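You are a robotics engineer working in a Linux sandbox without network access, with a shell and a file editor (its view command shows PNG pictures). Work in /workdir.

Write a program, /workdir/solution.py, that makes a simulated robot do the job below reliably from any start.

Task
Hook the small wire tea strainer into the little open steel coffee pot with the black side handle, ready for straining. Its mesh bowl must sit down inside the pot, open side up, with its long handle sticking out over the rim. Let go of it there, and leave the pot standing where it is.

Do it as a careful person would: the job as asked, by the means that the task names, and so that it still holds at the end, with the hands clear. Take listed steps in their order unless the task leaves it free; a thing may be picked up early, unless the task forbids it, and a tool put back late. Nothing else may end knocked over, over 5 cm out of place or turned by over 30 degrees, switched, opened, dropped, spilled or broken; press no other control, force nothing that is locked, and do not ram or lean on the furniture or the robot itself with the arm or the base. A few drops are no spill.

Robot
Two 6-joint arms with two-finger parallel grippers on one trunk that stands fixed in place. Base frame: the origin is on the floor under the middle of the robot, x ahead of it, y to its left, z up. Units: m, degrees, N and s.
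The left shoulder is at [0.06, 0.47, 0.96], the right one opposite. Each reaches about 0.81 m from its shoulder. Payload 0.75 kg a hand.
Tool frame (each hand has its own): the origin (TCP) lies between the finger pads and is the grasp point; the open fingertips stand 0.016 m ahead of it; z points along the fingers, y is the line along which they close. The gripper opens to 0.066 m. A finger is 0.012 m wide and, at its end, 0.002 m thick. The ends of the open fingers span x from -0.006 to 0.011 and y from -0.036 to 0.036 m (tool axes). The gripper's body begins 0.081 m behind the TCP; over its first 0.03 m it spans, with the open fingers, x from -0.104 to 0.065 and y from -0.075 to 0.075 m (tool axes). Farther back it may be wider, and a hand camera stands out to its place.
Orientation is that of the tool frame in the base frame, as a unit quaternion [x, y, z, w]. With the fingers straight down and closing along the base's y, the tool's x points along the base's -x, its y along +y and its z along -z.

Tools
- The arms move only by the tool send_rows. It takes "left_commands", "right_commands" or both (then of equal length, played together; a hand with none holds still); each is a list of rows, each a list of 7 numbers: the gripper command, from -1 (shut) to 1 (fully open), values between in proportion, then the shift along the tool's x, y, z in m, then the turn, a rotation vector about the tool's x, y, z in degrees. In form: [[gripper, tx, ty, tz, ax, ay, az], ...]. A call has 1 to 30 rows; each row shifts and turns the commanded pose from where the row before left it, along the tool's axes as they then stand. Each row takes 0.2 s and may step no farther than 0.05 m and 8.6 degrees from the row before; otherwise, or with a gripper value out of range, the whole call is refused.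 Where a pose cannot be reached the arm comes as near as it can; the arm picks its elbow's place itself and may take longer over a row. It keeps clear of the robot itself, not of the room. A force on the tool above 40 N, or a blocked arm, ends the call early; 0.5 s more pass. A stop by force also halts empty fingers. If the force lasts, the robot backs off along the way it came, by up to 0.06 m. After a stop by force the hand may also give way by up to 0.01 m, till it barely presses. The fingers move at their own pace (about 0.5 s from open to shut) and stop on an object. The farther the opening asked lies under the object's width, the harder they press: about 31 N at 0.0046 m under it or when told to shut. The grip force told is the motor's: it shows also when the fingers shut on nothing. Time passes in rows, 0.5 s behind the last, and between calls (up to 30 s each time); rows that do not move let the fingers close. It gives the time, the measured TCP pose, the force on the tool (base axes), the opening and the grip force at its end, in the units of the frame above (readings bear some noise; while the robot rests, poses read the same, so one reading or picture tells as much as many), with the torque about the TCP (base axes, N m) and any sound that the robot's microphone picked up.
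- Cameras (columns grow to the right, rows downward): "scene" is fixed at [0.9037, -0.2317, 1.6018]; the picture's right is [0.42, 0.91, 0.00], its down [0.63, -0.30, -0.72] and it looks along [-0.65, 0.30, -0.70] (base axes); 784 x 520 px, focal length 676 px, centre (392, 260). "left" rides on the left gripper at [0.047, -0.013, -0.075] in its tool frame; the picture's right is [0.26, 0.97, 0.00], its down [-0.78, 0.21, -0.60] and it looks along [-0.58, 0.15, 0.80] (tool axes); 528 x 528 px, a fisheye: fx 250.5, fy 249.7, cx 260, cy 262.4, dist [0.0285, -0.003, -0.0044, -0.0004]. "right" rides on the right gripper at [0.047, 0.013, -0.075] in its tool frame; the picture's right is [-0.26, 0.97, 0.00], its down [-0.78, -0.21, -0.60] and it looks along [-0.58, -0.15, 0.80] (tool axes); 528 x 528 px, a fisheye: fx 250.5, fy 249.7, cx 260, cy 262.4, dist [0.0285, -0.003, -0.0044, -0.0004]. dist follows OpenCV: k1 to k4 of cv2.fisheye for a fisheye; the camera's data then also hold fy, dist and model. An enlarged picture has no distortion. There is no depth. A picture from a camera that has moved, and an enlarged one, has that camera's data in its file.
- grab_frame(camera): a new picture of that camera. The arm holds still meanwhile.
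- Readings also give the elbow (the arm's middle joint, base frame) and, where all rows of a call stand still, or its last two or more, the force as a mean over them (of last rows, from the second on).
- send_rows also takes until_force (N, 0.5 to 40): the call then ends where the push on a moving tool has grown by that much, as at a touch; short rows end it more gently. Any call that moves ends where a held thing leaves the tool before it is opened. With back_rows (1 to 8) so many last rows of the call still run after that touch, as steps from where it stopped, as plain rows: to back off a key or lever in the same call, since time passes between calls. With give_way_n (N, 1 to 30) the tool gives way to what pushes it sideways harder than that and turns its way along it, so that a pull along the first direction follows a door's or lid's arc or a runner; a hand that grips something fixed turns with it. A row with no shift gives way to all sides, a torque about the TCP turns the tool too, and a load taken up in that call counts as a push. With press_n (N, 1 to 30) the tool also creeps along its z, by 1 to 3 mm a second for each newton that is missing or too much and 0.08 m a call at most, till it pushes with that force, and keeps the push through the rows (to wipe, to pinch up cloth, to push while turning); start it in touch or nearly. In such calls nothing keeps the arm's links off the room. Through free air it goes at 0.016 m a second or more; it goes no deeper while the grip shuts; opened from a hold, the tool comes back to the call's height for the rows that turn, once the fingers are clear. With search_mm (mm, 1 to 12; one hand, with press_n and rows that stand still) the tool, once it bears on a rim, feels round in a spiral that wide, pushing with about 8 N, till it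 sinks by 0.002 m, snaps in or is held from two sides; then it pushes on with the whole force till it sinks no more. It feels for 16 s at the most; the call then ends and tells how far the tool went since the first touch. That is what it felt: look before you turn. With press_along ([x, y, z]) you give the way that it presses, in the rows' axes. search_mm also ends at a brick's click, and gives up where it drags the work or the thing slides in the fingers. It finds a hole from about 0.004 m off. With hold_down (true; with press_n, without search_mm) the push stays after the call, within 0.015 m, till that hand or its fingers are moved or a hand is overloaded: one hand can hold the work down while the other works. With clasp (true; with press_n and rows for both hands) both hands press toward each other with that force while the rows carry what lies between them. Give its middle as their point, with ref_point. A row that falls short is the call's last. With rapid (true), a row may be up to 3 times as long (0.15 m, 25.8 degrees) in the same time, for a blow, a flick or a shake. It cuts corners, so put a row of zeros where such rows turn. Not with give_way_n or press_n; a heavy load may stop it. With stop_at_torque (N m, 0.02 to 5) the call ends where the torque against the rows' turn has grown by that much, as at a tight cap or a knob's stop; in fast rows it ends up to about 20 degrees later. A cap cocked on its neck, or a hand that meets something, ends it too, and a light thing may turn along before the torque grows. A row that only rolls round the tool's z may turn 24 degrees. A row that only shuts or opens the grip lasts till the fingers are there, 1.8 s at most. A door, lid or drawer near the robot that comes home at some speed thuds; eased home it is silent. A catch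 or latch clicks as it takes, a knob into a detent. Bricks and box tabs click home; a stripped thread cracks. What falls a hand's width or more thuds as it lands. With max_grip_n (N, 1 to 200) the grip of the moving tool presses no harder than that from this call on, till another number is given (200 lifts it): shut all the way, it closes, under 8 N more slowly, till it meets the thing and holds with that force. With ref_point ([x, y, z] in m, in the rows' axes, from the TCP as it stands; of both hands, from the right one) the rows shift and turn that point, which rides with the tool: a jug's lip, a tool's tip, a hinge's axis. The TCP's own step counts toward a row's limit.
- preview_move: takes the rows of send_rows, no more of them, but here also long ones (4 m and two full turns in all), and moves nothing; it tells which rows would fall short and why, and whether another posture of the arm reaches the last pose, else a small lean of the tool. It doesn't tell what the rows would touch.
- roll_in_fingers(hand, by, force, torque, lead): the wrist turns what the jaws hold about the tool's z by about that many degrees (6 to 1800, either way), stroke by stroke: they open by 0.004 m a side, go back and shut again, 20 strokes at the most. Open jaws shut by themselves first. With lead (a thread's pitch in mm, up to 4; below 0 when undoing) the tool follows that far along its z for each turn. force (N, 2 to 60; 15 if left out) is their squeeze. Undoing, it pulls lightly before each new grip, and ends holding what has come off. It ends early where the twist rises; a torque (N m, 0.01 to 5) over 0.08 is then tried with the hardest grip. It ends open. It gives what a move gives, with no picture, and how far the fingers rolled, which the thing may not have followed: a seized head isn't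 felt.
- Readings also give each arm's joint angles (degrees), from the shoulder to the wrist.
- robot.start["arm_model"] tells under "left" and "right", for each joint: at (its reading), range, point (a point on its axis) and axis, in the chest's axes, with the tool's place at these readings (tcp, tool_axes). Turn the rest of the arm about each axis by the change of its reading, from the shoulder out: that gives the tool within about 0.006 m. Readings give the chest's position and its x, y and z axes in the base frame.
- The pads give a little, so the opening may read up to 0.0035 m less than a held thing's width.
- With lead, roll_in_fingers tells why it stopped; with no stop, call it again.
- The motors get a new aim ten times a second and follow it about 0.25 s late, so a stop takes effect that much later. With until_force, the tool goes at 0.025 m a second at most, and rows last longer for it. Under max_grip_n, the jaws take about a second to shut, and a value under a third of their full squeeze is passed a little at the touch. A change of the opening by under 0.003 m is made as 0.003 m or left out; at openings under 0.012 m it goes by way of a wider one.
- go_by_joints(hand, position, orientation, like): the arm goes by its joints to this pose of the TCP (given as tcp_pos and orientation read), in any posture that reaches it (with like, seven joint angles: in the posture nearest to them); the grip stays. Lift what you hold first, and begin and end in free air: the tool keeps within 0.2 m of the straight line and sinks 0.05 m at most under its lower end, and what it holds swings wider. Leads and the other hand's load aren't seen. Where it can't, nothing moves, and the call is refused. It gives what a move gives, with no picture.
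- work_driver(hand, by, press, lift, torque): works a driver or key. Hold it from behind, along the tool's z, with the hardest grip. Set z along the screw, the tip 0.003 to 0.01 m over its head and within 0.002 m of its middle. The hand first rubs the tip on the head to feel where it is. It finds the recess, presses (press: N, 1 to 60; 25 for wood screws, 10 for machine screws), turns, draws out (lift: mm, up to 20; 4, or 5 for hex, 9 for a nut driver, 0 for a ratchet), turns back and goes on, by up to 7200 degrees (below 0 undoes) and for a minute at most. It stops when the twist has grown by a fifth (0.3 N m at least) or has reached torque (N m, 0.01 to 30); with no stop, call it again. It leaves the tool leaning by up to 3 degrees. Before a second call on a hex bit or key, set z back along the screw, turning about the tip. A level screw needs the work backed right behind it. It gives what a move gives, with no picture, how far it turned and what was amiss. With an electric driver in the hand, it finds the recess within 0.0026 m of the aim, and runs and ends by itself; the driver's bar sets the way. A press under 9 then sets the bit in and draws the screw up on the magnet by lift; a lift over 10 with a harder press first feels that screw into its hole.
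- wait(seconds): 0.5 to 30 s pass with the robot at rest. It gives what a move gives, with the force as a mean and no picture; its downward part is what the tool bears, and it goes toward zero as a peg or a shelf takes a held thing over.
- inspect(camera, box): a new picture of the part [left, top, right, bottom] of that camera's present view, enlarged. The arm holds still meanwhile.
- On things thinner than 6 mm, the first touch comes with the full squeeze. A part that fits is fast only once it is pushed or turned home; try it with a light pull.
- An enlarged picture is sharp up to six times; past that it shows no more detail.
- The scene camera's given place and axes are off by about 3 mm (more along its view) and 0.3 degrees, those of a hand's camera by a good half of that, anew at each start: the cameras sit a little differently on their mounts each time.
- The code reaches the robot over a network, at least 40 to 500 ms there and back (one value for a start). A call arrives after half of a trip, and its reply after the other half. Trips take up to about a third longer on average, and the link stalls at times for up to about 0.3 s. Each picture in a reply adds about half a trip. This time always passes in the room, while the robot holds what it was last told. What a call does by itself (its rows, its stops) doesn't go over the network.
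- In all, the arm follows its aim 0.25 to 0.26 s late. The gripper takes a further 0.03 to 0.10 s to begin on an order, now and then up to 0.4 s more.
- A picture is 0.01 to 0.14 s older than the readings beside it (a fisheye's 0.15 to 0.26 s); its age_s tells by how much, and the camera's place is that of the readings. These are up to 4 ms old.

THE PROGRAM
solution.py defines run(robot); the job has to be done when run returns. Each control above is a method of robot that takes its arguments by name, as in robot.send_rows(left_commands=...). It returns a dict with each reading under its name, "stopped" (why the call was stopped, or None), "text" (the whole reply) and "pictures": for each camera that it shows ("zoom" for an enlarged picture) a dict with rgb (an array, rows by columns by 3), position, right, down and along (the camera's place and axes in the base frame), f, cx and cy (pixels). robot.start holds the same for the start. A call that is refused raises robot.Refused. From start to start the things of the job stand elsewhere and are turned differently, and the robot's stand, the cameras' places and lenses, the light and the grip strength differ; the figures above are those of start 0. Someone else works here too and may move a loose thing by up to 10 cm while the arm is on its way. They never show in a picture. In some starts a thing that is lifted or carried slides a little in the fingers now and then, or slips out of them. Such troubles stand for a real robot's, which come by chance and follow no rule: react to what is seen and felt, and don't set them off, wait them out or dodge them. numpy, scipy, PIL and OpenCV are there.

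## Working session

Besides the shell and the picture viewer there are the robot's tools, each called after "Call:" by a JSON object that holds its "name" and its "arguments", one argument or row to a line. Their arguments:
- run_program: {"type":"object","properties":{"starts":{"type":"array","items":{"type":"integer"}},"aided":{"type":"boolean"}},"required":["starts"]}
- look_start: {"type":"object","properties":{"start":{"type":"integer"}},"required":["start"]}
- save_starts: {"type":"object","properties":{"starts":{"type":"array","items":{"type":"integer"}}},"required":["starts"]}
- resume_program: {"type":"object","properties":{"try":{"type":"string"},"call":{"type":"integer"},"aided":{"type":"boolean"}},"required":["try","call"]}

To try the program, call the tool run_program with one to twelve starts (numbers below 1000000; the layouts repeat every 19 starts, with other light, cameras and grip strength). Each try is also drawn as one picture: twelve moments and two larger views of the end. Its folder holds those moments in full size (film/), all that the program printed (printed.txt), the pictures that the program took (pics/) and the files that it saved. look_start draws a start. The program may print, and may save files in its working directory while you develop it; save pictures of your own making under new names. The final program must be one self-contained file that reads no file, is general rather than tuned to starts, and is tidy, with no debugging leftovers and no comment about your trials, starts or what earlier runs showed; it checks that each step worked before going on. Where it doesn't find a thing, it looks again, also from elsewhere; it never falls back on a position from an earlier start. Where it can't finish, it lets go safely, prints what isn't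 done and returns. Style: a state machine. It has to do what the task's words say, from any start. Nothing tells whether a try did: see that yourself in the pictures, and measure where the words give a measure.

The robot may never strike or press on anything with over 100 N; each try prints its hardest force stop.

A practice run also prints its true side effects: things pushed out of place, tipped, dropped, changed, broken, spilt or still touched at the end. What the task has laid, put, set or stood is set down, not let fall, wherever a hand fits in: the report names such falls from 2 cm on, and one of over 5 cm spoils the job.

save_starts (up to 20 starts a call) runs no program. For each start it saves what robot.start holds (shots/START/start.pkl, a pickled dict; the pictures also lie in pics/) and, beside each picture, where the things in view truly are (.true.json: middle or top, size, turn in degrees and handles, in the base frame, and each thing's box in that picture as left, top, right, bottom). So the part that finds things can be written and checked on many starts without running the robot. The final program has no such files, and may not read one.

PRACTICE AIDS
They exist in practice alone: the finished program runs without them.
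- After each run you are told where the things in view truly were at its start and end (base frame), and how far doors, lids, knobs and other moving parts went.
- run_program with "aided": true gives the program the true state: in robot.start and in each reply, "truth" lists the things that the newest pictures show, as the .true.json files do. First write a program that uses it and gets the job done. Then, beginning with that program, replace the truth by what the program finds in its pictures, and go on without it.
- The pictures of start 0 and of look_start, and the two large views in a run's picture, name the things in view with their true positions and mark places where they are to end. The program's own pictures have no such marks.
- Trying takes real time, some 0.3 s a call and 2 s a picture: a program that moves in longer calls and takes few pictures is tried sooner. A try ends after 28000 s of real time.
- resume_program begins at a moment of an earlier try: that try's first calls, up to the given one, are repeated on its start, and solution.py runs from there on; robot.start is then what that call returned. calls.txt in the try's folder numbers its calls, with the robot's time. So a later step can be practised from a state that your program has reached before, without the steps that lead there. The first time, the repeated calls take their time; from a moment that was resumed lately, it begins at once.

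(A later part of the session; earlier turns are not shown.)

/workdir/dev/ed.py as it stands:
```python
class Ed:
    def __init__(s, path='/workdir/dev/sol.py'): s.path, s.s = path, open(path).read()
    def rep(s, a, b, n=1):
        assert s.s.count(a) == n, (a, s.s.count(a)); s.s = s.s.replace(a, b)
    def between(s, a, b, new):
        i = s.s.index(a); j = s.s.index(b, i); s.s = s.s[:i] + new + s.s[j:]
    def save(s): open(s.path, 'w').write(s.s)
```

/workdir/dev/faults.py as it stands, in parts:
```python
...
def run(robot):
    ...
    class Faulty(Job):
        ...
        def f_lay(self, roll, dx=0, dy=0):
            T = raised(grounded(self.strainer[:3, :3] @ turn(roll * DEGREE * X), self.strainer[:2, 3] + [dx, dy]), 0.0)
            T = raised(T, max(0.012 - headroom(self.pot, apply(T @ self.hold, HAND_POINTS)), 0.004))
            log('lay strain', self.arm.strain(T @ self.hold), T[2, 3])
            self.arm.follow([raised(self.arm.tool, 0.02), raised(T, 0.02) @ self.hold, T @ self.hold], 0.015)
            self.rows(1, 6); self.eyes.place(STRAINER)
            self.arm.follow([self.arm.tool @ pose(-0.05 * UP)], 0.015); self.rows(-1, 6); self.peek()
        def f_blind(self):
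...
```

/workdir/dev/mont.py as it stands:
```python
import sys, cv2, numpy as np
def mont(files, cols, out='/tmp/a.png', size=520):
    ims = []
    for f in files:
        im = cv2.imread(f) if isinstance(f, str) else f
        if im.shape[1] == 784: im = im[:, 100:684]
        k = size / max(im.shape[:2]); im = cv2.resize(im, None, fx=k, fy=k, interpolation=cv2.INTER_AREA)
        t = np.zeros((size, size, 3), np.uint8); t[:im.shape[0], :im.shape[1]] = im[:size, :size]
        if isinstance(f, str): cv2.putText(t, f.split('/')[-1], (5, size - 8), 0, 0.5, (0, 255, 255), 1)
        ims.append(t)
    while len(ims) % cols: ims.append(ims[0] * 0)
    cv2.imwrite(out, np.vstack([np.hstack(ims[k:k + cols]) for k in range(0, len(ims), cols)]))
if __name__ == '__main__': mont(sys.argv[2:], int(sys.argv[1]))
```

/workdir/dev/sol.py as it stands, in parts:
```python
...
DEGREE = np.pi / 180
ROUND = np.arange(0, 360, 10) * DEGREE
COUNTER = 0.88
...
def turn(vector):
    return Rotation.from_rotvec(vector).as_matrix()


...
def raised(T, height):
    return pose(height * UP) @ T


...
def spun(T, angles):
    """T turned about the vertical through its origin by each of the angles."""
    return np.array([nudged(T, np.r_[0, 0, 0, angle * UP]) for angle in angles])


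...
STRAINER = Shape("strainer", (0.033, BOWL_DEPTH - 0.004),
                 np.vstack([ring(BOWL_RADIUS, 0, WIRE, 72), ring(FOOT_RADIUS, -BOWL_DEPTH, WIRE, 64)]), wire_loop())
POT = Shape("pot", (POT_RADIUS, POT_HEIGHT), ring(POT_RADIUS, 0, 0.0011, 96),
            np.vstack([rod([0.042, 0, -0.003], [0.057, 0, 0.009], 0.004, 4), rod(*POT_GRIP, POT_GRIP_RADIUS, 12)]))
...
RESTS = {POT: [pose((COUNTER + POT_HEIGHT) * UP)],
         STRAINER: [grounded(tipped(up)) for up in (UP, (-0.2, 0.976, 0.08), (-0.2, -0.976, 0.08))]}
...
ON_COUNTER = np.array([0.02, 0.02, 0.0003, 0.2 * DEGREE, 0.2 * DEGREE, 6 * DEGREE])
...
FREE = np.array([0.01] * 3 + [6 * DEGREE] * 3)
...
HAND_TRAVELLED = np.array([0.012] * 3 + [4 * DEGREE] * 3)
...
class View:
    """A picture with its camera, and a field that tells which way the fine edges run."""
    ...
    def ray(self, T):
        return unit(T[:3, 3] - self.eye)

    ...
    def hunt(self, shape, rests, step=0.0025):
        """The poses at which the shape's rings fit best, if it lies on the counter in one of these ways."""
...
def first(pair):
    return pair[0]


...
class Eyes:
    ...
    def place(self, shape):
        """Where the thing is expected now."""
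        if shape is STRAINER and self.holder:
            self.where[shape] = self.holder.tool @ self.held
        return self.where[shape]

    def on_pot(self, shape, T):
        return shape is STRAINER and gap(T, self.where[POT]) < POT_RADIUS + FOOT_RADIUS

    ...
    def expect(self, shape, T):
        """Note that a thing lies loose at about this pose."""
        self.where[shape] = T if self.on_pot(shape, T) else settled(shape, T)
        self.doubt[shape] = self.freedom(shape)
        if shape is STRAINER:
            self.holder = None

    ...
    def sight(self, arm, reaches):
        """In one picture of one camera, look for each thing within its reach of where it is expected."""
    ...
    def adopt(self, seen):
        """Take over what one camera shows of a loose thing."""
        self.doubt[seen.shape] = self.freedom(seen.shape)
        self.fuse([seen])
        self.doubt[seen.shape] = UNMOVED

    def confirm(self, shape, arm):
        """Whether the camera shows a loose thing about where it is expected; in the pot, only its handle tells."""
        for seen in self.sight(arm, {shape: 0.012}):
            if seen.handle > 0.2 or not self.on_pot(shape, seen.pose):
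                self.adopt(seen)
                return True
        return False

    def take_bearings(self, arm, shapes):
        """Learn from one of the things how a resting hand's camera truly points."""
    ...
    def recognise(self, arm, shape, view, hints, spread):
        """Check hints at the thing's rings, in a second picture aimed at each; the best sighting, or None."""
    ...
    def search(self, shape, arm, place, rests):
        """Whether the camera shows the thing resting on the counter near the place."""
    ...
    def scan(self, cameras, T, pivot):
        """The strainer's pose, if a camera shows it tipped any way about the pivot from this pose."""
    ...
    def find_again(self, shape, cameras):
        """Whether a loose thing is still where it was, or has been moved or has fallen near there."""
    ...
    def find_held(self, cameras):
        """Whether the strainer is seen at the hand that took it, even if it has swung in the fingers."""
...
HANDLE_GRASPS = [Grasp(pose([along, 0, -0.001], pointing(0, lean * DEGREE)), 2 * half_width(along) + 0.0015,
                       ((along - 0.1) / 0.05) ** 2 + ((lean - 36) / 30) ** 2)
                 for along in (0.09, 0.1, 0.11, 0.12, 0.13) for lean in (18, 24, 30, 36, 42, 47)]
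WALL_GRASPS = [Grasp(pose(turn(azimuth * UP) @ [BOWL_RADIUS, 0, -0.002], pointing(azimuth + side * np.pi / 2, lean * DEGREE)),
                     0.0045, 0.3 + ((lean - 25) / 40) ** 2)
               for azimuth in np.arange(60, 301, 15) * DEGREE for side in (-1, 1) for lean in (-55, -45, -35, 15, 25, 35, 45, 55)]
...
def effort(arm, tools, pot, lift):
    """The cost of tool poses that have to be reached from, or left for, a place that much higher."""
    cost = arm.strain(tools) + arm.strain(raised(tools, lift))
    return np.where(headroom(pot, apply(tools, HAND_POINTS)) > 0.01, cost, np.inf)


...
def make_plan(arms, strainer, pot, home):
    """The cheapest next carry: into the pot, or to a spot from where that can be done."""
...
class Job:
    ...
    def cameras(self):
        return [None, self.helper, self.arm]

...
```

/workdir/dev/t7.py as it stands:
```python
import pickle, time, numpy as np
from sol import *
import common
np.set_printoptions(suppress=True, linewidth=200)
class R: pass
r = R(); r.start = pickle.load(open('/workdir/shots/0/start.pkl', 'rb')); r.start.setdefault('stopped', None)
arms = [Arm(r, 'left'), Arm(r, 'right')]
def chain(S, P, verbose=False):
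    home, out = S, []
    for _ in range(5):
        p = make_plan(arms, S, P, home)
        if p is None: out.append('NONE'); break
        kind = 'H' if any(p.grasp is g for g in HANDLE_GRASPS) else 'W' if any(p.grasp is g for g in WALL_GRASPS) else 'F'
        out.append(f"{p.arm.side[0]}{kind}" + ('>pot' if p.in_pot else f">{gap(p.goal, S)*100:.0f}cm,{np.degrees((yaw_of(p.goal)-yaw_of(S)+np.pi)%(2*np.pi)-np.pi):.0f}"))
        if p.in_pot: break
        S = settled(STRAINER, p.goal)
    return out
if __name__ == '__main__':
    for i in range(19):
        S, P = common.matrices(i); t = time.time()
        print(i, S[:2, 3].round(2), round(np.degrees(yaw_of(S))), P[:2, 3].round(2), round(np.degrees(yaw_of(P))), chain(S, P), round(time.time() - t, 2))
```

```bash
cd /workdir && for s in 7 12 8 14 5; do grep -h "after" runs/031_start$s/log.txt | cut -c1-70; done; cut -c1-170 runs/031_start8/log.txt | grep -v "held\|fused" | sed -n '/^SURVEY call [1-9]/,$p' | head -48 | cut -c1-140
```

```text
*** after | true S ([0.518, 0.195, 0.906], 105.0, 0) P ([0.44, -0.116,
*** after | true S ([0.477, 0.274, 0.906], 138.0, 0) P ([0.435, 0.016,
*** after | true S ([0.494, 0.371, 0.906], 166.0, 0) P ([0.561, -0.175
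*** after | true S ([0.522, 0.242, 0.906], 120.0, 0) P ([0.505, -0.058
*** after | true S ([0.476, 0.213, 0.906], 68.0, 0) P ([0.47, -0.052, 
SURVEY call 30 t=42.1 open 0.0655 | true S ([0.494, 0.371, 0.906], 166.0, 0) P ([0.561, -0.175, 0.931], -99.0, 0)
      #31 scene pot      q 0.66 ring 0.66 hdl 0.64 n 112 3.4px/mm d [0.7 1.5 1.3] [-0.2  0.1  0. ]
       bias left [ 9. -3. -1.] [ 1.2  2.1 -0.4] right [ 6. 10. -1.] [-3.9  2.5  1.1]
      #32 scene strainer q 0.02 ring 0.02 hdl 0.04 n 173 3.9px/mm d [ 4.2 -0.7 -3.4] [ 0.4 -1.3 -4.9]
      #33 right strainer q 0.05 ring 0.08 hdl 0.02 n 174 1.6px/mm d [ 5.6 -7.8 -7.8] [-1.3 -3.7 -0.6]
      #34 left  strainer q 0.05 ring 0.06 hdl 0.02 n 166 1.9px/mm d [-3.7 -5.9  3.6] [ 3.6  1.8 -0.6]
      #37 right strainer q 0.37 ring 0.37 hdl 0.37 n 176 1.3px/mm d [-2.6 -8.2  3.8] [  2.2  -3.4 162.4]
       bias left [ 9. -3. -1.] [ 1.2  2.1 -0.4] right [ 6. 10. -1.] [-4.2  2.4  1.1]
CHOOSE call 37 t=42.1 open 0.0655 | true S ([0.494, 0.371, 0.906], 166.0, 0) P ([0.561, -0.175, 0.931], -99.0, 0)
  plan left [130.   0.  -1.] z [-0.59  0.   -0.81] goal [ 573.6 -134.6  944.5] yaw 126.8 tilt 0.0 True
APPROACH call 37 t=42.1 open 0.0655 | true S ([0.494, 0.371, 0.906], 166.0, 0) P ([0.561, -0.175, 0.931], -99.0, 0)
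   left t=47.2 at [ 447.  418. 1049.] miss [0.5 0.3 9.2] [-0.1 -1.  -0.4] trim [0. 0. 0. 0. 0. 0. 0.] span 0.357 open 0.0655
      #39 scene pot      q 0.66 ring 0.66 hdl 0.63 n 112 3.4px/mm d [0.6 1.3 1.2] [-0.2  0.1 -0. ]
       bias left [ 9.  3. -2.] [-0.1  2.4 -0.1] right [ 6. 10. -1.] [-4.2  2.4  1.1]
      #40 scene strainer q 0.37 ring 0.51 hdl -0.00 n 173 4.5px/mm d [ -6.  -13.2   3.8] [-0.   0.3 -5.4]
       bias left [ 9.  3. -2.] [-0.1  2.4 -0.1] right [ 6. 10. -1.] [-4.2  2.4  1.1]
ALIGN call 40 t=47.2 open 0.0655 | true S ([0.494, 0.371, 0.906], 166.0, 0) P ([0.561, -0.175, 0.931], -99.0, 0)
   left t=50.8 at [444. 415. 982.] miss [1.2 0.2 2.3] [-0.  -0.2  0.3] trim [-0.   0.   0.   0.1  0.2  0.  -0.3] span 0.318 open 0.0655
      #42 left  strainer q 0.36 ring 0.54 hdl 0.03 n 153 3.4px/mm d [2.3 4.4 5.7] [ 0.1 -0.8 -4.2]
   left t=53.2 at [444. 416. 956.] miss [0.4 1.2 0.8] [ 0.1 -0.1  0.3] trim [-0.   0.1  0.   0.1  0.4  0.1 -0.6] span 0.311 open 0.0655
      #44 left  strainer q 0.32 ring 0.47 hdl 0.02 n 150 5.0px/mm d [ 1.6  3.  -2. ] [ 0.8  0.2 -0.6]
   left t=55.7 at [443. 415. 929.] miss [-0.5  0.8 -1.5] [ 0.1  0.2 -0.2] trim [ 0.   0.   0.   0.1  0.3  0.  -0.4] span 0.303 open 0.0655
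GRIP call 45 t=55.7 open 0.0655 | true S ([0.493, 0.372, 0.905], 165.0, 2) P ([0.561, -0.175, 0.931], -99.0, 0)
!!! TROUBLE the fingers did not get hold
RELEASE call 46 t=57.6 open 0.0013 | true S ([0.496, 0.379, 0.906], 149.0, 1) P ([0.561, -0.175, 0.931], -99.0, 0)
RETREAT call 47 t=59.9 open 0.0659 | true S ([0.489, 0.371, 0.906], 165.0, 0) P ([0.561, -0.175, 0.931], -99.0, 0)
   left t=63.2 at [ 426.  422. 1028.] miss [-1.5  0.7 -2.1] [ 0.2  0.3 -0.2] trim [ 0.1  0.   0.   0.   0.3 -0.  -0.2] span 0.346 open 0.065
   left t=64.7 at [ 365.  342. 1223.] miss [ 5.   2.1 -7.5] [0.2 1.2 0.9] trim [0. 0. 0. 0. 0. 0. 0.] span 0.447 open 0.0659
SURVEY call 49 t=64.7 open 0.0659 | true S ([0.488, 0.372, 0.906], 164.0, 0) P ([0.561, -0.175, 0.931], -99.0, 0)
      #50 scene pot      q 0.66 ring 0.66 hdl 0.62 n 112 3.4px/mm d [0.6 1.4 1.2] [-0.2  0.1 -0.1]
       bias left [ -5. -15.  -4.] [0.2 3.8 4.2] right [ 6. 10. -1.] [-4.2  2.4  1.1]
      #51 scene strainer q 0.40 ring 0.53 hdl 0.00 n 166 4.5px/mm d [-4.7 -0.4  3. ] [-0.1 -0.1 -4.2]
       bias left [ -5. -15.  -4.] [0.2 3.8 4.2] right [ 6. 10. -1.] [-4.2  2.4  1.1]
CHOOSE call 51 t=64.7 open 0.0659 | true S ([0.488, 0.372, 0.906], 164.0, 0) P ([0.561, -0.175, 0.931], -99.0, 0)
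  plan left [110.   0.  -1.] z [-0.73  0.   -0.68] goal [ 573.6 -134.6  944.5] yaw 131.7 tilt 0.1 True
APPROACH call 51 t=64.7 open 0.0659 | true S ([0.488, 0.372, 0.906], 164.0, 0) P ([0.561, -0.175, 0.931], -99.0, 0)
   left t=67.8 at [ 459.  411. 1049.] miss [ 0.3 -1.   9.2] [ 0.3 -1.2 -0.2] trim [0. 0. 0. 0. 0. 0. 0.] span 0.348 open 0.0659
      #53 scene pot      q 0.66 ring 0.66 hdl 0.63 n 112 3.4px/mm d [0.6 1.3 1.2] [-0.2  0.1  0.1]
       bias left [  1. -16.  -5.] [-1.2  3.5  4.3] right [ 6. 10. -1.] [-4.2  2.4  1.1]
      #54 scene strainer q 0.40 ring 0.54 hdl 0.02 n 167 4.4px/mm d [1.  0.7 2. ] [ 0.1 -0.2 -5.5]
       bias left [  1. -16.  -5.] [-1.2  3.5  4.3] right [ 6. 10. -1.] [-4.2  2.4  1.1]
ALIGN call 54 t=67.8 open 0.0659 | true S ([0.488, 0.372, 0.906], 164.0, 0) P ([0.561, -0.175, 0.931], -99.0, 0)
   left t=71.6 at [465. 421. 981.] miss [0.5 0.5 0.7] [ 0.4 -0.   0.1] trim [-0.1  0.   0.   0.1  0.3  0.1 -0.2] span 0.328 open 0.0659
      #56 left  strainer q 0.36 ring 0.52 hdl 0.05 n 153 3.1px/mm d [-2.   2.2 -0.3] [ 0.6  0.5 -2. ]
   left t=74.0 at [466. 421. 955.] miss [ 1.5  0.7 -0.2] [ 0.1 -0.3  0.1] trim [-0.  -0.   0.   0.1  0.1  0.2 -0. ] span 0.324 open 0.0659
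      #58 left  strainer q 0.28 ring 0.40 hdl 0.03 n 152 4.7px/mm d [ 0.3  1.3 -3.5] [-0.1  0.6 -0.5]
!!! TROUBLE the hand's camera does not see the strainer
RETREAT call 58 t=74.0 open 0.0659 | true S ([0.488, 0.372, 0.906], 164.0, 0) P ([0.561, -0.175, 0.931], -99.0, 0)
```

```bash
cd /workdir && sed -n '/^SURVEY call 30/,/^GRIP/p' runs/031_start8/log.txt | grep fused | cut -c1-70; python dev/mont.py 4 runs/031_start8/fit0{37,40,42,51}.jpg
```

```text
    fused S [529.  123.3 930.9] yaw 149.8 tilt 0.0 mid [476. 154. 906.
    fused S [568.9 374.  930.9] yaw 160.2 tilt 0.0 mid [511. 395. 906.
    fused S [568.9 374.  930.9] yaw 160.2 tilt 0.0 mid [511. 395. 906.
    fused S [560.8 359.4 930.9] yaw 154.9 tilt 0.1 mid [505. 385. 906.
```

View /tmp/a.png

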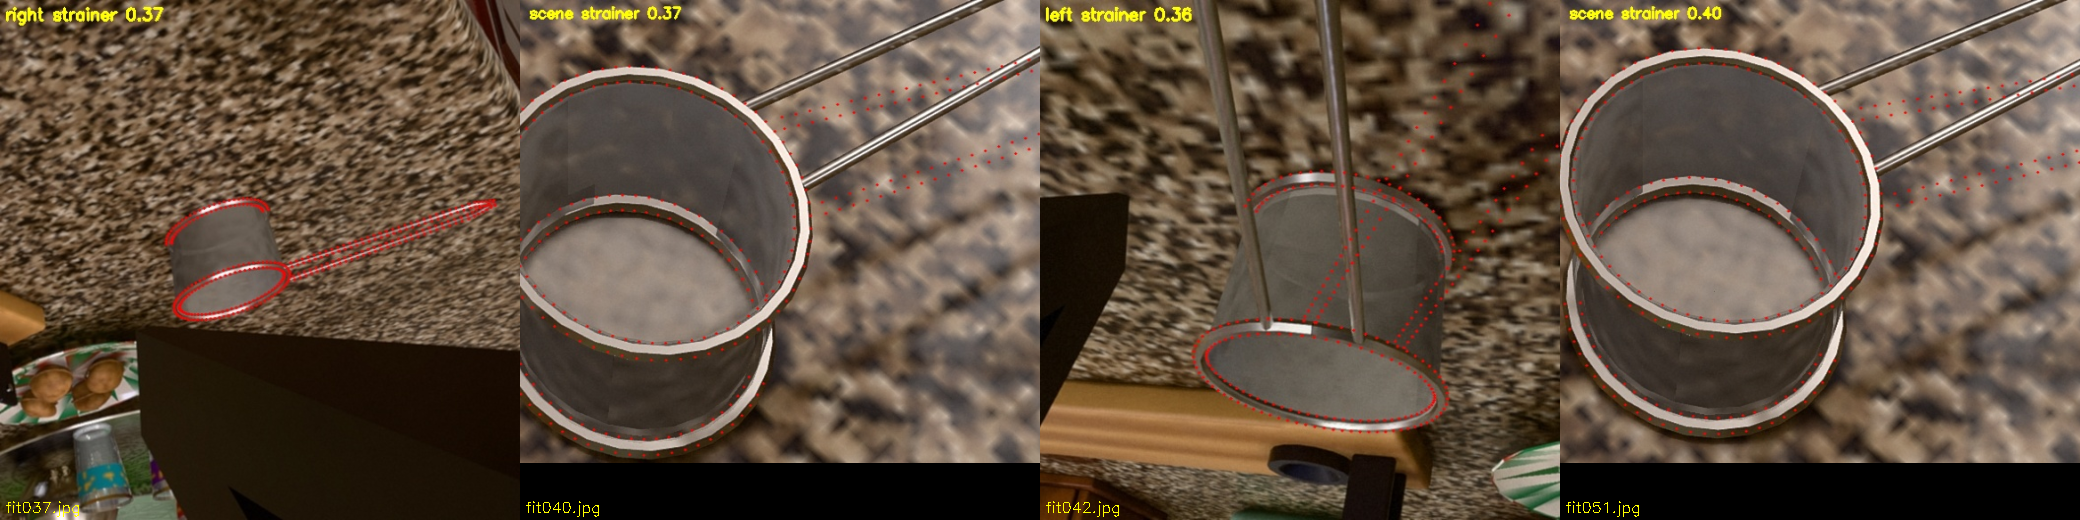

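```bash
cd /workdir/dev && python - <<'E'
from ed import Ed
e=Ed()
e.rep('''        """Whether the camera shows a loose thing about where it is expected; in the pot, only its handle tells."""
        for seen in self.sight(arm, {shape: 0.012}):
            if seen.handle > 0.2 or not self.on_pot(shape, seen.pose):''','''        """Whether the camera shows a loose thing about where it is expected, the strainer with its handle."""
        for seen in self.sight(arm, {shape: 0.012}):
            if shape is POT or seen.handle > 0.2:''')
e.rep('''def make_plan(arms, strainer, pot, home):
    """The cheapest next carry: into the pot, or to a spot from where that can be done."""''','''def make_plan(arms, strainer, pot, home, mishaps):
    """The cheapest next carry: into the pot, or to a spot from where that can be done.

    With every mishap the costs of the grasps are stirred more, so that other ones get their turn.
    """''')
e.rep('''    choices = [(arm, grasp._replace(cost=grasp.cost + effort(arm, strainer @ grasp.tool, pot, 0.06)))
               for arm, grasp in product(arms, HANDLE_GRASPS + WALL_GRASPS)]
    choices = [(arm, grasp) for arm, grasp in choices if np.isfinite(grasp.cost)]
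''','''    chance, choices = np.random.default_rng(mishaps), []
    for arm, grasp in product(arms, HANDLE_GRASPS + WALL_GRASPS):
        cost = grasp.cost + effort(arm, strainer @ grasp.tool, pot, 0.06) + 0.5 * mishaps * chance.random()
        if np.isfinite(cost):
            choices.append((arm, grasp._replace(cost=cost)))
''')
e.rep("make_plan(self.arms, self.strainer, self.pot, self.home)","make_plan(self.arms, self.strainer, self.pot, self.home, self.mishaps)")
e.save()
E
sed -i 's/make_plan(arms, S, P, home)/make_plan(arms, S, P, home, 0)/; s/^        kind = .*/        kind = "H" if p.grasp.width > 0.01 else "W"/' t7.py
cat > faults.txt <<'E'
{1: [('lift', 2, 'lay', 80, 0.05, 0), ],
 7: [('lift', 2, 'lay', -80), ],
 12: [('carry', 1, 'lay', 80), ],
 8: [('carry', 1, 'lay', -52, -0.05, -0.05), ],
 14: [('carry', 1, 'lay', -80, -0.05, 0.05), ],
 5: [('carry', 1, 'lay', 80, 0, 0.05), ],
}
E
```

```text
(no output)
```

Call:
{"name": "run_program", "arguments": {
  "starts": [7,12,8,5],
  "aided": true
}}

```text
start 7: the program ran to its end; ended at 90 s after 76 calls; force stops 0; side effects: none; picture: runs/032_start7/film.png
truly, at the start (base frame, m): tea strainer middle [0.52, 0.325, 0.906], turned 86.0 degrees; coffee pot top [0.47, -0.124, 0.884], turned 166.0 degrees; little coffee pot middle [0.44, -0.116, 0.931], turned 166.0 degrees; nutcracker lever middle [0.74, 0.184, 1.054], turned to -49.9 degrees (shut -50.0, open 18.0)
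truly, at the end (base frame, m): tea strainer middle [0.443, -0.067, 0.923], turned 116.0 degrees; coffee pot top [0.47, -0.124, 0.884], turned 166.0 degrees; little coffee pot middle [0.44, -0.116, 0.931], turned 166.0 degrees; nutcracker lever middle [0.74, 0.184, 1.054], turned to -49.9 degrees (shut -50.0, open 18.0)
truly, parts that move: nutcracker lever turns from -50 (shut) to 18 (open) degrees: -49.9 at the start, -49.9 to -49.9 on the way, -49.9 at the end; cutlery drawer slides from 0 (shut) to 350 (open) mm: 0 at the start, 0 to 0 on the way, 0 at the end; spoon drawer slides from 0 (shut) to 350 (open) mm: 0 at the start, 0 to 0 on the way, 0 at the end
FAULT [('lift', 2, 'lay', -80)]
Trouble: the strainer has left the fingers.
Done: the strainer sits in the pot.

start 12: the program ran to its end; ended at 70 s after 56 calls; force stops 0; side effects: none; picture: runs/032_start12/film.png
truly, at the start (base frame, m): tea strainer middle [0.52, 0.314, 0.906], turned 136.0 degrees; coffee pot top [0.457, 0.039, 0.884], turned -134.0 degrees; little coffee pot middle [0.435, 0.016, 0.931], turned -134.0 degrees
truly, at the end (base frame, m): tea strainer middle [0.43, 0.096, 0.924], turned 116.0 degrees; coffee pot top [0.457, 0.039, 0.884], turned -134.0 degrees
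truly, parts that move: nutcracker lever turns from -50 (shut) to 18 (open) degrees: -49.9 at the start, -49.9 to -49.9 on the way, -49.9 at the end; cutlery drawer slides from 0 (shut) to 350 (open) mm: 0 at the start, 0 to 0 on the way, 0 at the end; spoon drawer slides from 0 (shut) to 350 (open) mm: 0 at the start, 0 to 0 on the way, 0 at the end
FAULT [('carry', 1, 'lay', 80)]
Done: the strainer sits in the pot.

start 8: the program ran to its end; ended at 97 s after 84 calls; force stops 0; side effects: none; picture: runs/032_start8/film.png
truly, at the start (base frame, m): tea strainer middle [0.525, 0.358, 0.906], turned 161.0 degrees
truly, at the end (base frame, m): tea strainer middle [0.528, -0.093, 0.923], turned 127.0 degrees; coffee pot top [0.566, -0.144, 0.884], turned -99.0 degrees; little coffee pot middle [0.561, -0.175, 0.931], turned -99.0 degrees; nutcracker lever middle [0.74, 0.234, 1.054], turned to -49.9 degrees (shut -50.0, open 18.0)
truly, parts that move: nutcracker lever turns from -50 (shut) to 18 (open) degrees: -49.9 at the start, -49.9 to -49.9 on the way, -49.9 at the end; cutlery drawer slides from 0 (shut) to 350 (open) mm: 0 at the start, 0 to 0 on the way, 0 at the end; spoon drawer slides from 0 (shut) to 350 (open) mm: 0 at the start, 0 to 0 on the way, 0 at the end
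FAULT [('carry', 1, 'lay', -52, -0.05, -0.05)]
Trouble: the strainer has left the fingers.
Done: the strainer sits in the pot.

start 5: the program ran to its end; ended at 60 s after 42 calls; force stops 0; side effects: none; picture: runs/032_start5/film.png
truly, at the start (base frame, m): tea strainer middle [0.532, 0.156, 0.906], turned 88.0 degrees; coffee pot top [0.448, -0.029, 0.884], turned -46.0 degrees; little coffee pot middle [0.47, -0.052, 0.931], turned -46.0 degrees
truly, at the end (base frame, m): tea strainer middle [0.476, 0.221, 0.902], turned 24.0 degrees; coffee pot top [0.448, -0.029, 0.884], turned -46.0 degrees; little coffee pot middle [0.47, -0.052, 0.931], turned -46.0 degrees; nutcracker lever middle [0.74, 0.184, 1.054], turned to -49.9 degrees (shut -50.0, open 18.0)
truly, parts that move: nutcracker lever turns from -50 (shut) to 18 (open) degrees: -49.9 at the start, -49.9 to -49.9 on the way, -49.9 at the end; cutlery drawer slides from 0 (shut) to 350 (open) mm: 0 at the start, 0 to 0 on the way, 0 at the end; spoon drawer slides from 0 (shut) to 350 (open) mm: 0 at the start, 0 to 0 on the way, 0 at the end
FAULT [('carry', 1, 'lay', 80, 0, 0.05)]
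Trouble: the strainer has left the fingers.
Trouble: the strainer does not sit right in the pot.
Trouble: no grasp brings the strainer to the pot.
Not done: the strainer is not hooked into the pot, because no grasp brings the strainer to the pot.
```

```bash
cd /workdir && for s in 7 12 5; do grep -h "after" runs/032_start$s/log.txt | cut -c1-70; done; cut -c1-170 runs/032_start5/log.txt | grep -v "held\|bias" | sed -n '/^SURVEY call [1-9]/,$p' | head -30 | cut -c1-120; cd runs/032_start5; python ../../dev/mont.py 4 $(ls fit*.jpg | tail -4)
```

```text
*** after | true S ([0.521, 0.214, 0.906], 100.0, 0) P ([0.44, -0.116,
*** after | true S ([0.52, 0.334, 0.969], 123.0, 76) P ([0.435, 0.016,
*** after | true S ([0.476, 0.221, 0.902], 24.0, 85) P ([0.47, -0.052,
SURVEY call 31 t=51.8 open 0.0659 | true S ([0.476, 0.221, 0.902], 24.0, 85) P ([0.47, -0.052, 0.931], -46.0, 0)
      #32 scene pot      q 0.58 ring 0.63 hdl 0.37 n  80 4.4px/mm d [1.5 1.4 1.8] [-0.4  0.6  0. ]
    fused S [ 476.3   36.9 1008.2] yaw 95.9 tilt 4.7 mid [468.  97. 982.] P [454.1 -25.8 944.5] yaw -45.8 tilt 0.1 foot 
      #33 scene strainer q 0.08 ring 0.04 hdl 0.19 n 170 4.6px/mm d [ 3.6 -4.9 -0.2] [-2.2 -0.1  0.6]
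      #34 right strainer q 0.07 ring 0.06 hdl 0.09 n 176 1.8px/mm d [-0.3  0.8  0. ] [-4.   1.5  0.8]
      #35 left  strainer q 0.06 ring 0.07 hdl 0.04 n 174 2.1px/mm d [ 1.8  6.8 -8.4] [ 2.3 -0.9  6.4]
      #39 left  strainer q 0.30 ring 0.46 hdl 0.30 n 176 1.0px/mm d [-4.2 15.3 10.3] [  4.2  -1.6 -49.7]
    fused S [457.2  -1.  969.6] yaw -49.9 tilt 3.0 mid [498. -48. 948.] P [454.1 -25.8 944.5] yaw -45.8 tilt 0.1 foot [ 
CHECK call 39 t=51.8 open 0.0659 | true S ([0.476, 0.221, 0.902], 24.0, 85) P ([0.47, -0.052, 0.931], -46.0, 0)
      #40 scene strainer q 0.19 ring 0.24 hdl 0.05 n 162 4.1px/mm d [16.6 -5.2 -0.1] [-2.9  3.8 -0.6]
      #40 scene pot      q 0.62 ring 0.67 hdl 0.41 n  80 3.9px/mm d [0.6 0.5 0.7] [-0.6  0.6 -0.1]
      #41 right strainer q 0.06 ring 0.07 hdl 0.04 n 174 1.6px/mm d [-0.7 -2.2 -0.3] [-0.4  2.4  1. ]
      #41 right pot      q 0.52 ring 0.58 hdl 0.20 n 103 1.6px/mm d [-2.2  2.8 -0.8] [ 0.7 -0.4 -0.8]
      #42 left  strainer q 0.29 ring 0.30 hdl 0.27 n 178 1.8px/mm d [-2.5 -1.3  1.5] [-0.1 -2.  -2.3]
      #42 left  pot      q 0.22 ring 0.14 hdl 0.42 n  48 1.7px/mm d [ 2.5 -1.1  4.1] [-0.4  2.5  3.1]
    fused S [457.1  -0.9 969.7] yaw -51.5 tilt 4.4 mid [497. -49. 949.] P [454.1 -25.8 944.5] yaw -46.0 tilt 0.1 foot [ 
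!!! TROUBLE the strainer does not sit right in the pot
CHOOSE call 42 t=51.8 open 0.0659 | true S ([0.476, 0.221, 0.902], 24.0, 85) P ([0.47, -0.052, 0.931], -46.0, 0)
!!! TROUBLE no grasp brings the strainer to the pot
GIVE_UP call 42 t=51.8 open 0.0659 | true S ([0.476, 0.221, 0.902], 24.0, 85) P ([0.47, -0.052, 0.931], -46.0, 0)
END 42 51.8 cpu 7.9 | true S ([0.476, 0.221, 0.902], 24.0, 85) P ([0.47, -0.052, 0.931], -46.0, 0)
```

View /tmp/a.png

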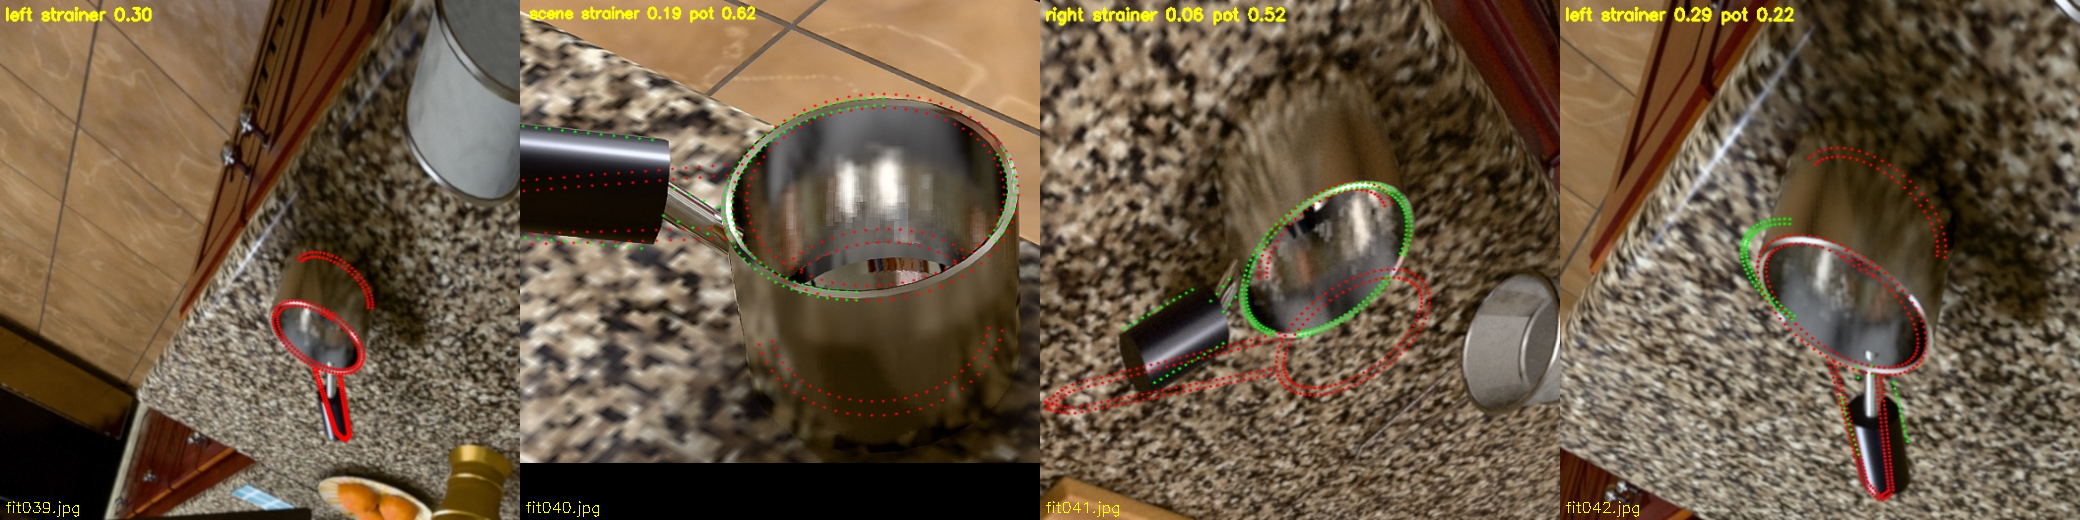

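```bash
cd /workdir/dev && python - <<'E'
from ed import Ed
e=Ed()
e.between('    def search(self','    def scan(self','''    def search(self, shape, arm, place, rests):
        """Whether the camera shows the thing resting on the counter near the place."""
        if arm and shape is STRAINER:
            self.take_bearings(arm, [POT])
        view = self.view(arm, place[None], 0.13)
        if view is None:
            return False
        heights = (-0.025, 0, 0.025) if arm and arm.doubt is HAND_TRAVELLED else (0,)
        others = [self.place(other)[:3, 3] - view.eye for other in self.where if other is not shape]
        hints = [T for T in view.hunt(shape, [raised(rest, height) for rest, height in product(rests, heights)])
                 if all(norm(np.cross(view.ray(T), other)) > 0.03 for other in others)]
        seen = self.recognise(arm, shape, view, hints, FREE if arm else ON_COUNTER)
        if seen:
            self.expect(shape, seen.pose)
            self.adopt(seen)
        return bool(seen)

''')
e.between('    def find_again(self','    def find_held(self','''    def find_on_pot(self, cameras):
        """Whether the strainer is seen to have fallen into or onto the pot."""
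        pot = self.place(POT)
        T = self.scan(cameras[:2], raised(pot, 0.01), pot[:3, 3])
        found = T is not None and self.on_pot(STRAINER, T) and T[:3, 0] @ pot[:3, 0] < np.cos(30 * DEGREE)
        if found:
            self.expect(STRAINER, T)
        return found

    def find(self, shape, cameras):
        """Whether a loose thing is found, looking in the likeliest places and ways first."""
        standing, lying = RESTS[shape][:1], [T for rest in RESTS[shape][1:2] for T in spun(rest, ROUND)]
        last = [np.r_[self.place(shape)[:2, 3], COUNTER]] if shape in self.where else []

        def anywhere(arms, places, rests):
            return bool(rests) and any(self.search(shape, arm, place, rests) for arm, place in product(arms, places))

        if last and (any(self.confirm(shape, arm) for arm in cameras) or anywhere(cameras, last, standing)):
            return True
        hints = View(self.robot.grab_frame(camera="scene")["pictures"]["scene"]).hunt(shape, standing)
        return (anywhere([None], [T[:3, 3] for T in hints], standing)
                or (shape is STRAINER and self.find_on_pot(cameras))
                or anywhere(cameras, last, lying)
                or anywhere(cameras, TILES, standing)
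                or anywhere([None], TILES, lying))

''')
e.rep('''WORK_AREA = np.array([[0.32, -0.36], [0.76, 0.50]])
''','''WORK_AREA = np.array([[0.32, -0.36], [0.76, 0.50]])
TILES = [np.array([x, y, COUNTER]) for x in (0.44, 0.64) for y in np.arange(-0.26, 0.5, 0.17)]
''')
e.save()
E
cat > faults.txt <<'E'
{1: [('lift', 2, 'lay', 80, 0.05, 0), ],
 7: [('lift', 2, 'lay', 80), ],
 12: [('carry', 1, 'lay', 80), ],
 14: [('carry', 1, 'lay', 80, -0.05, 0.05), ],
 15: [('carry', 1, 'lay', 80, -0.1, 0.05), ],
 5: [('carry', 1, 'lay', 80, 0, 0.05), ],
}
E
sed -i "s/self.rows(-1, 6); self.peek()/self.rows(-1, 6); self.peek(); raise Stopped('pretended slip')/" faults.py
```

```text
(no output)
```

Call:
{"name": "run_program", "arguments": {
  "starts": [5,7,14,15],
  "aided": true
}}

```text
start 5: the program ran to its end; ended at 147 s after 99 calls; force stops 0; side effects: none; picture: runs/033_start5/film.png
truly, at the start (base frame, m): tea strainer middle [0.532, 0.156, 0.906], turned 88.0 degrees; coffee pot top [0.448, -0.029, 0.884], turned -46.0 degrees; little coffee pot middle [0.47, -0.052, 0.931], turned -46.0 degrees
truly, at the end (base frame, m): tea strainer middle [0.448, 0.035, 0.923], turned 89.0 degrees; coffee pot top [0.448, -0.029, 0.884], turned -46.0 degrees; little coffee pot middle [0.47, -0.051, 0.931], turned -46.0 degrees; nutcracker lever middle [0.74, 0.184, 1.054], turned to -49.9 degrees (shut -50.0, open 18.0)
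truly, parts that move: nutcracker lever turns from -50 (shut) to 18 (open) degrees: -49.9 at the start, -49.9 to -49.9 on the way, -49.9 at the end; cutlery drawer slides from 0 (shut) to 350 (open) mm: 0 at the start, 0 to 0 on the way, 0 at the end; spoon drawer slides from 0 (shut) to 350 (open) mm: 0 at the start, 0 to 0 on the way, 0 at the end
FAULT [('carry', 1, 'lay', 80, 0, 0.05)]
Trouble: a step was cut short (pretended slip).
Trouble: the strainer has left the fingers.
Done: the strainer sits in the pot.

start 7: the program ran to its end; ended at 153 s after 118 calls; force stops 0; side effects: none; picture: runs/033_start7/film.png
truly, at the start (base frame, m): tea strainer middle [0.52, 0.325, 0.906], turned 86.0 degrees; coffee pot top [0.47, -0.124, 0.884], turned 166.0 degrees; little coffee pot middle [0.44, -0.116, 0.931], turned 166.0 degrees; nutcracker lever middle [0.74, 0.184, 1.054], turned to -49.9 degrees (shut -50.0, open 18.0)
truly, at the end (base frame, m): tea strainer middle [0.459, -0.187, 0.923], turned -100.0 degrees; coffee pot top [0.47, -0.124, 0.884], turned 165.0 degrees; little coffee pot middle [0.44, -0.116, 0.931], turned 165.0 degrees; nutcracker lever middle [0.74, 0.184, 1.054], turned to -49.9 degrees (shut -50.0, open 18.0)
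truly, parts that move: nutcracker lever turns from -50 (shut) to 18 (open) degrees: -49.9 at the start, -49.9 to -49.9 on the way, -49.9 at the end; cutlery drawer slides from 0 (shut) to 350 (open) mm: 0 at the start, 0 to 0 on the way, 0 at the end; spoon drawer slides from 0 (shut) to 350 (open) mm: 0 at the start, 0 to 0 on the way, 0 at the end
FAULT [('lift', 2, 'lay', 80)]
Trouble: a step was cut short (pretended slip).
Trouble: the strainer has left the fingers.
Done: the strainer sits in the pot.

start 14: the program ran to its end; ended at 120 s after 84 calls; force stops 0; side effects: none; picture: runs/033_start14/film.png
truly, at the start (base frame, m): tea strainer middle [0.549, 0.188, 0.906], turned 109.0 degrees; little coffee pot middle [0.505, -0.058, 0.931], turned 114.0 degrees
truly, at the end (base frame, m): tea strainer middle [0.458, -0.068, 0.924], turned 162.0 degrees; coffee pot top [0.518, -0.087, 0.884], turned 114.0 degrees; nutcracker lever middle [0.74, 0.234, 1.054], turned to -49.9 degrees (shut -50.0, open 18.0); little coffee pot middle [0.505, -0.058, 0.931], turned 114.0 degrees
truly, parts that move: nutcracker lever turns from -50 (shut) to 18 (open) degrees: -49.9 at the start, -49.9 to -49.9 on the way, -49.9 at the end; cutlery drawer slides from 0 (shut) to 350 (open) mm: 0 at the start, 0 to 0 on the way, 0 at the end; spoon drawer slides from 0 (shut) to 350 (open) mm: 0 at the start, 0 to 0 on the way, 0 at the end
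FAULT [('carry', 1, 'lay', 80, -0.05, 0.05)]
Trouble: a step was cut short (pretended slip).
Trouble: the strainer has left the fingers.
Done: the strainer sits in the pot.

start 15: the program ran to its end; ended at 72 s after 56 calls; force stops 0; side effects: none; picture: runs/033_start15/film.png
truly, at the start (base frame, m): tea strainer middle [0.58, 0.136, 0.906], turned 115.0 degrees; little coffee pot middle [0.454, -0.05, 0.931], turned 160.0 degrees
truly, at the end (base frame, m): tea strainer middle [0.472, 0.001, 0.923], turned 100.0 degrees; coffee pot top [0.483, -0.061, 0.884], turned 160.0 degrees; little coffee pot middle [0.454, -0.05, 0.931], turned 160.0 degrees
truly, parts that move: nutcracker lever turns from -50 (shut) to 18 (open) degrees: -49.9 at the start, -49.9 to -49.9 on the way, -49.9 at the end; cutlery drawer slides from 0 (shut) to 350 (open) mm: 0 at the start, 0 to 0 on the way, 0 at the end; spoon drawer slides from 0 (shut) to 350 (open) mm: 0 at the start, 0 to 0 on the way, 0 at the end
FAULT [('carry', 1, 'lay', 80, -0.1, 0.05)]
Trouble: a step was cut short (pretended slip).
Done: the strainer sits in the pot.
```

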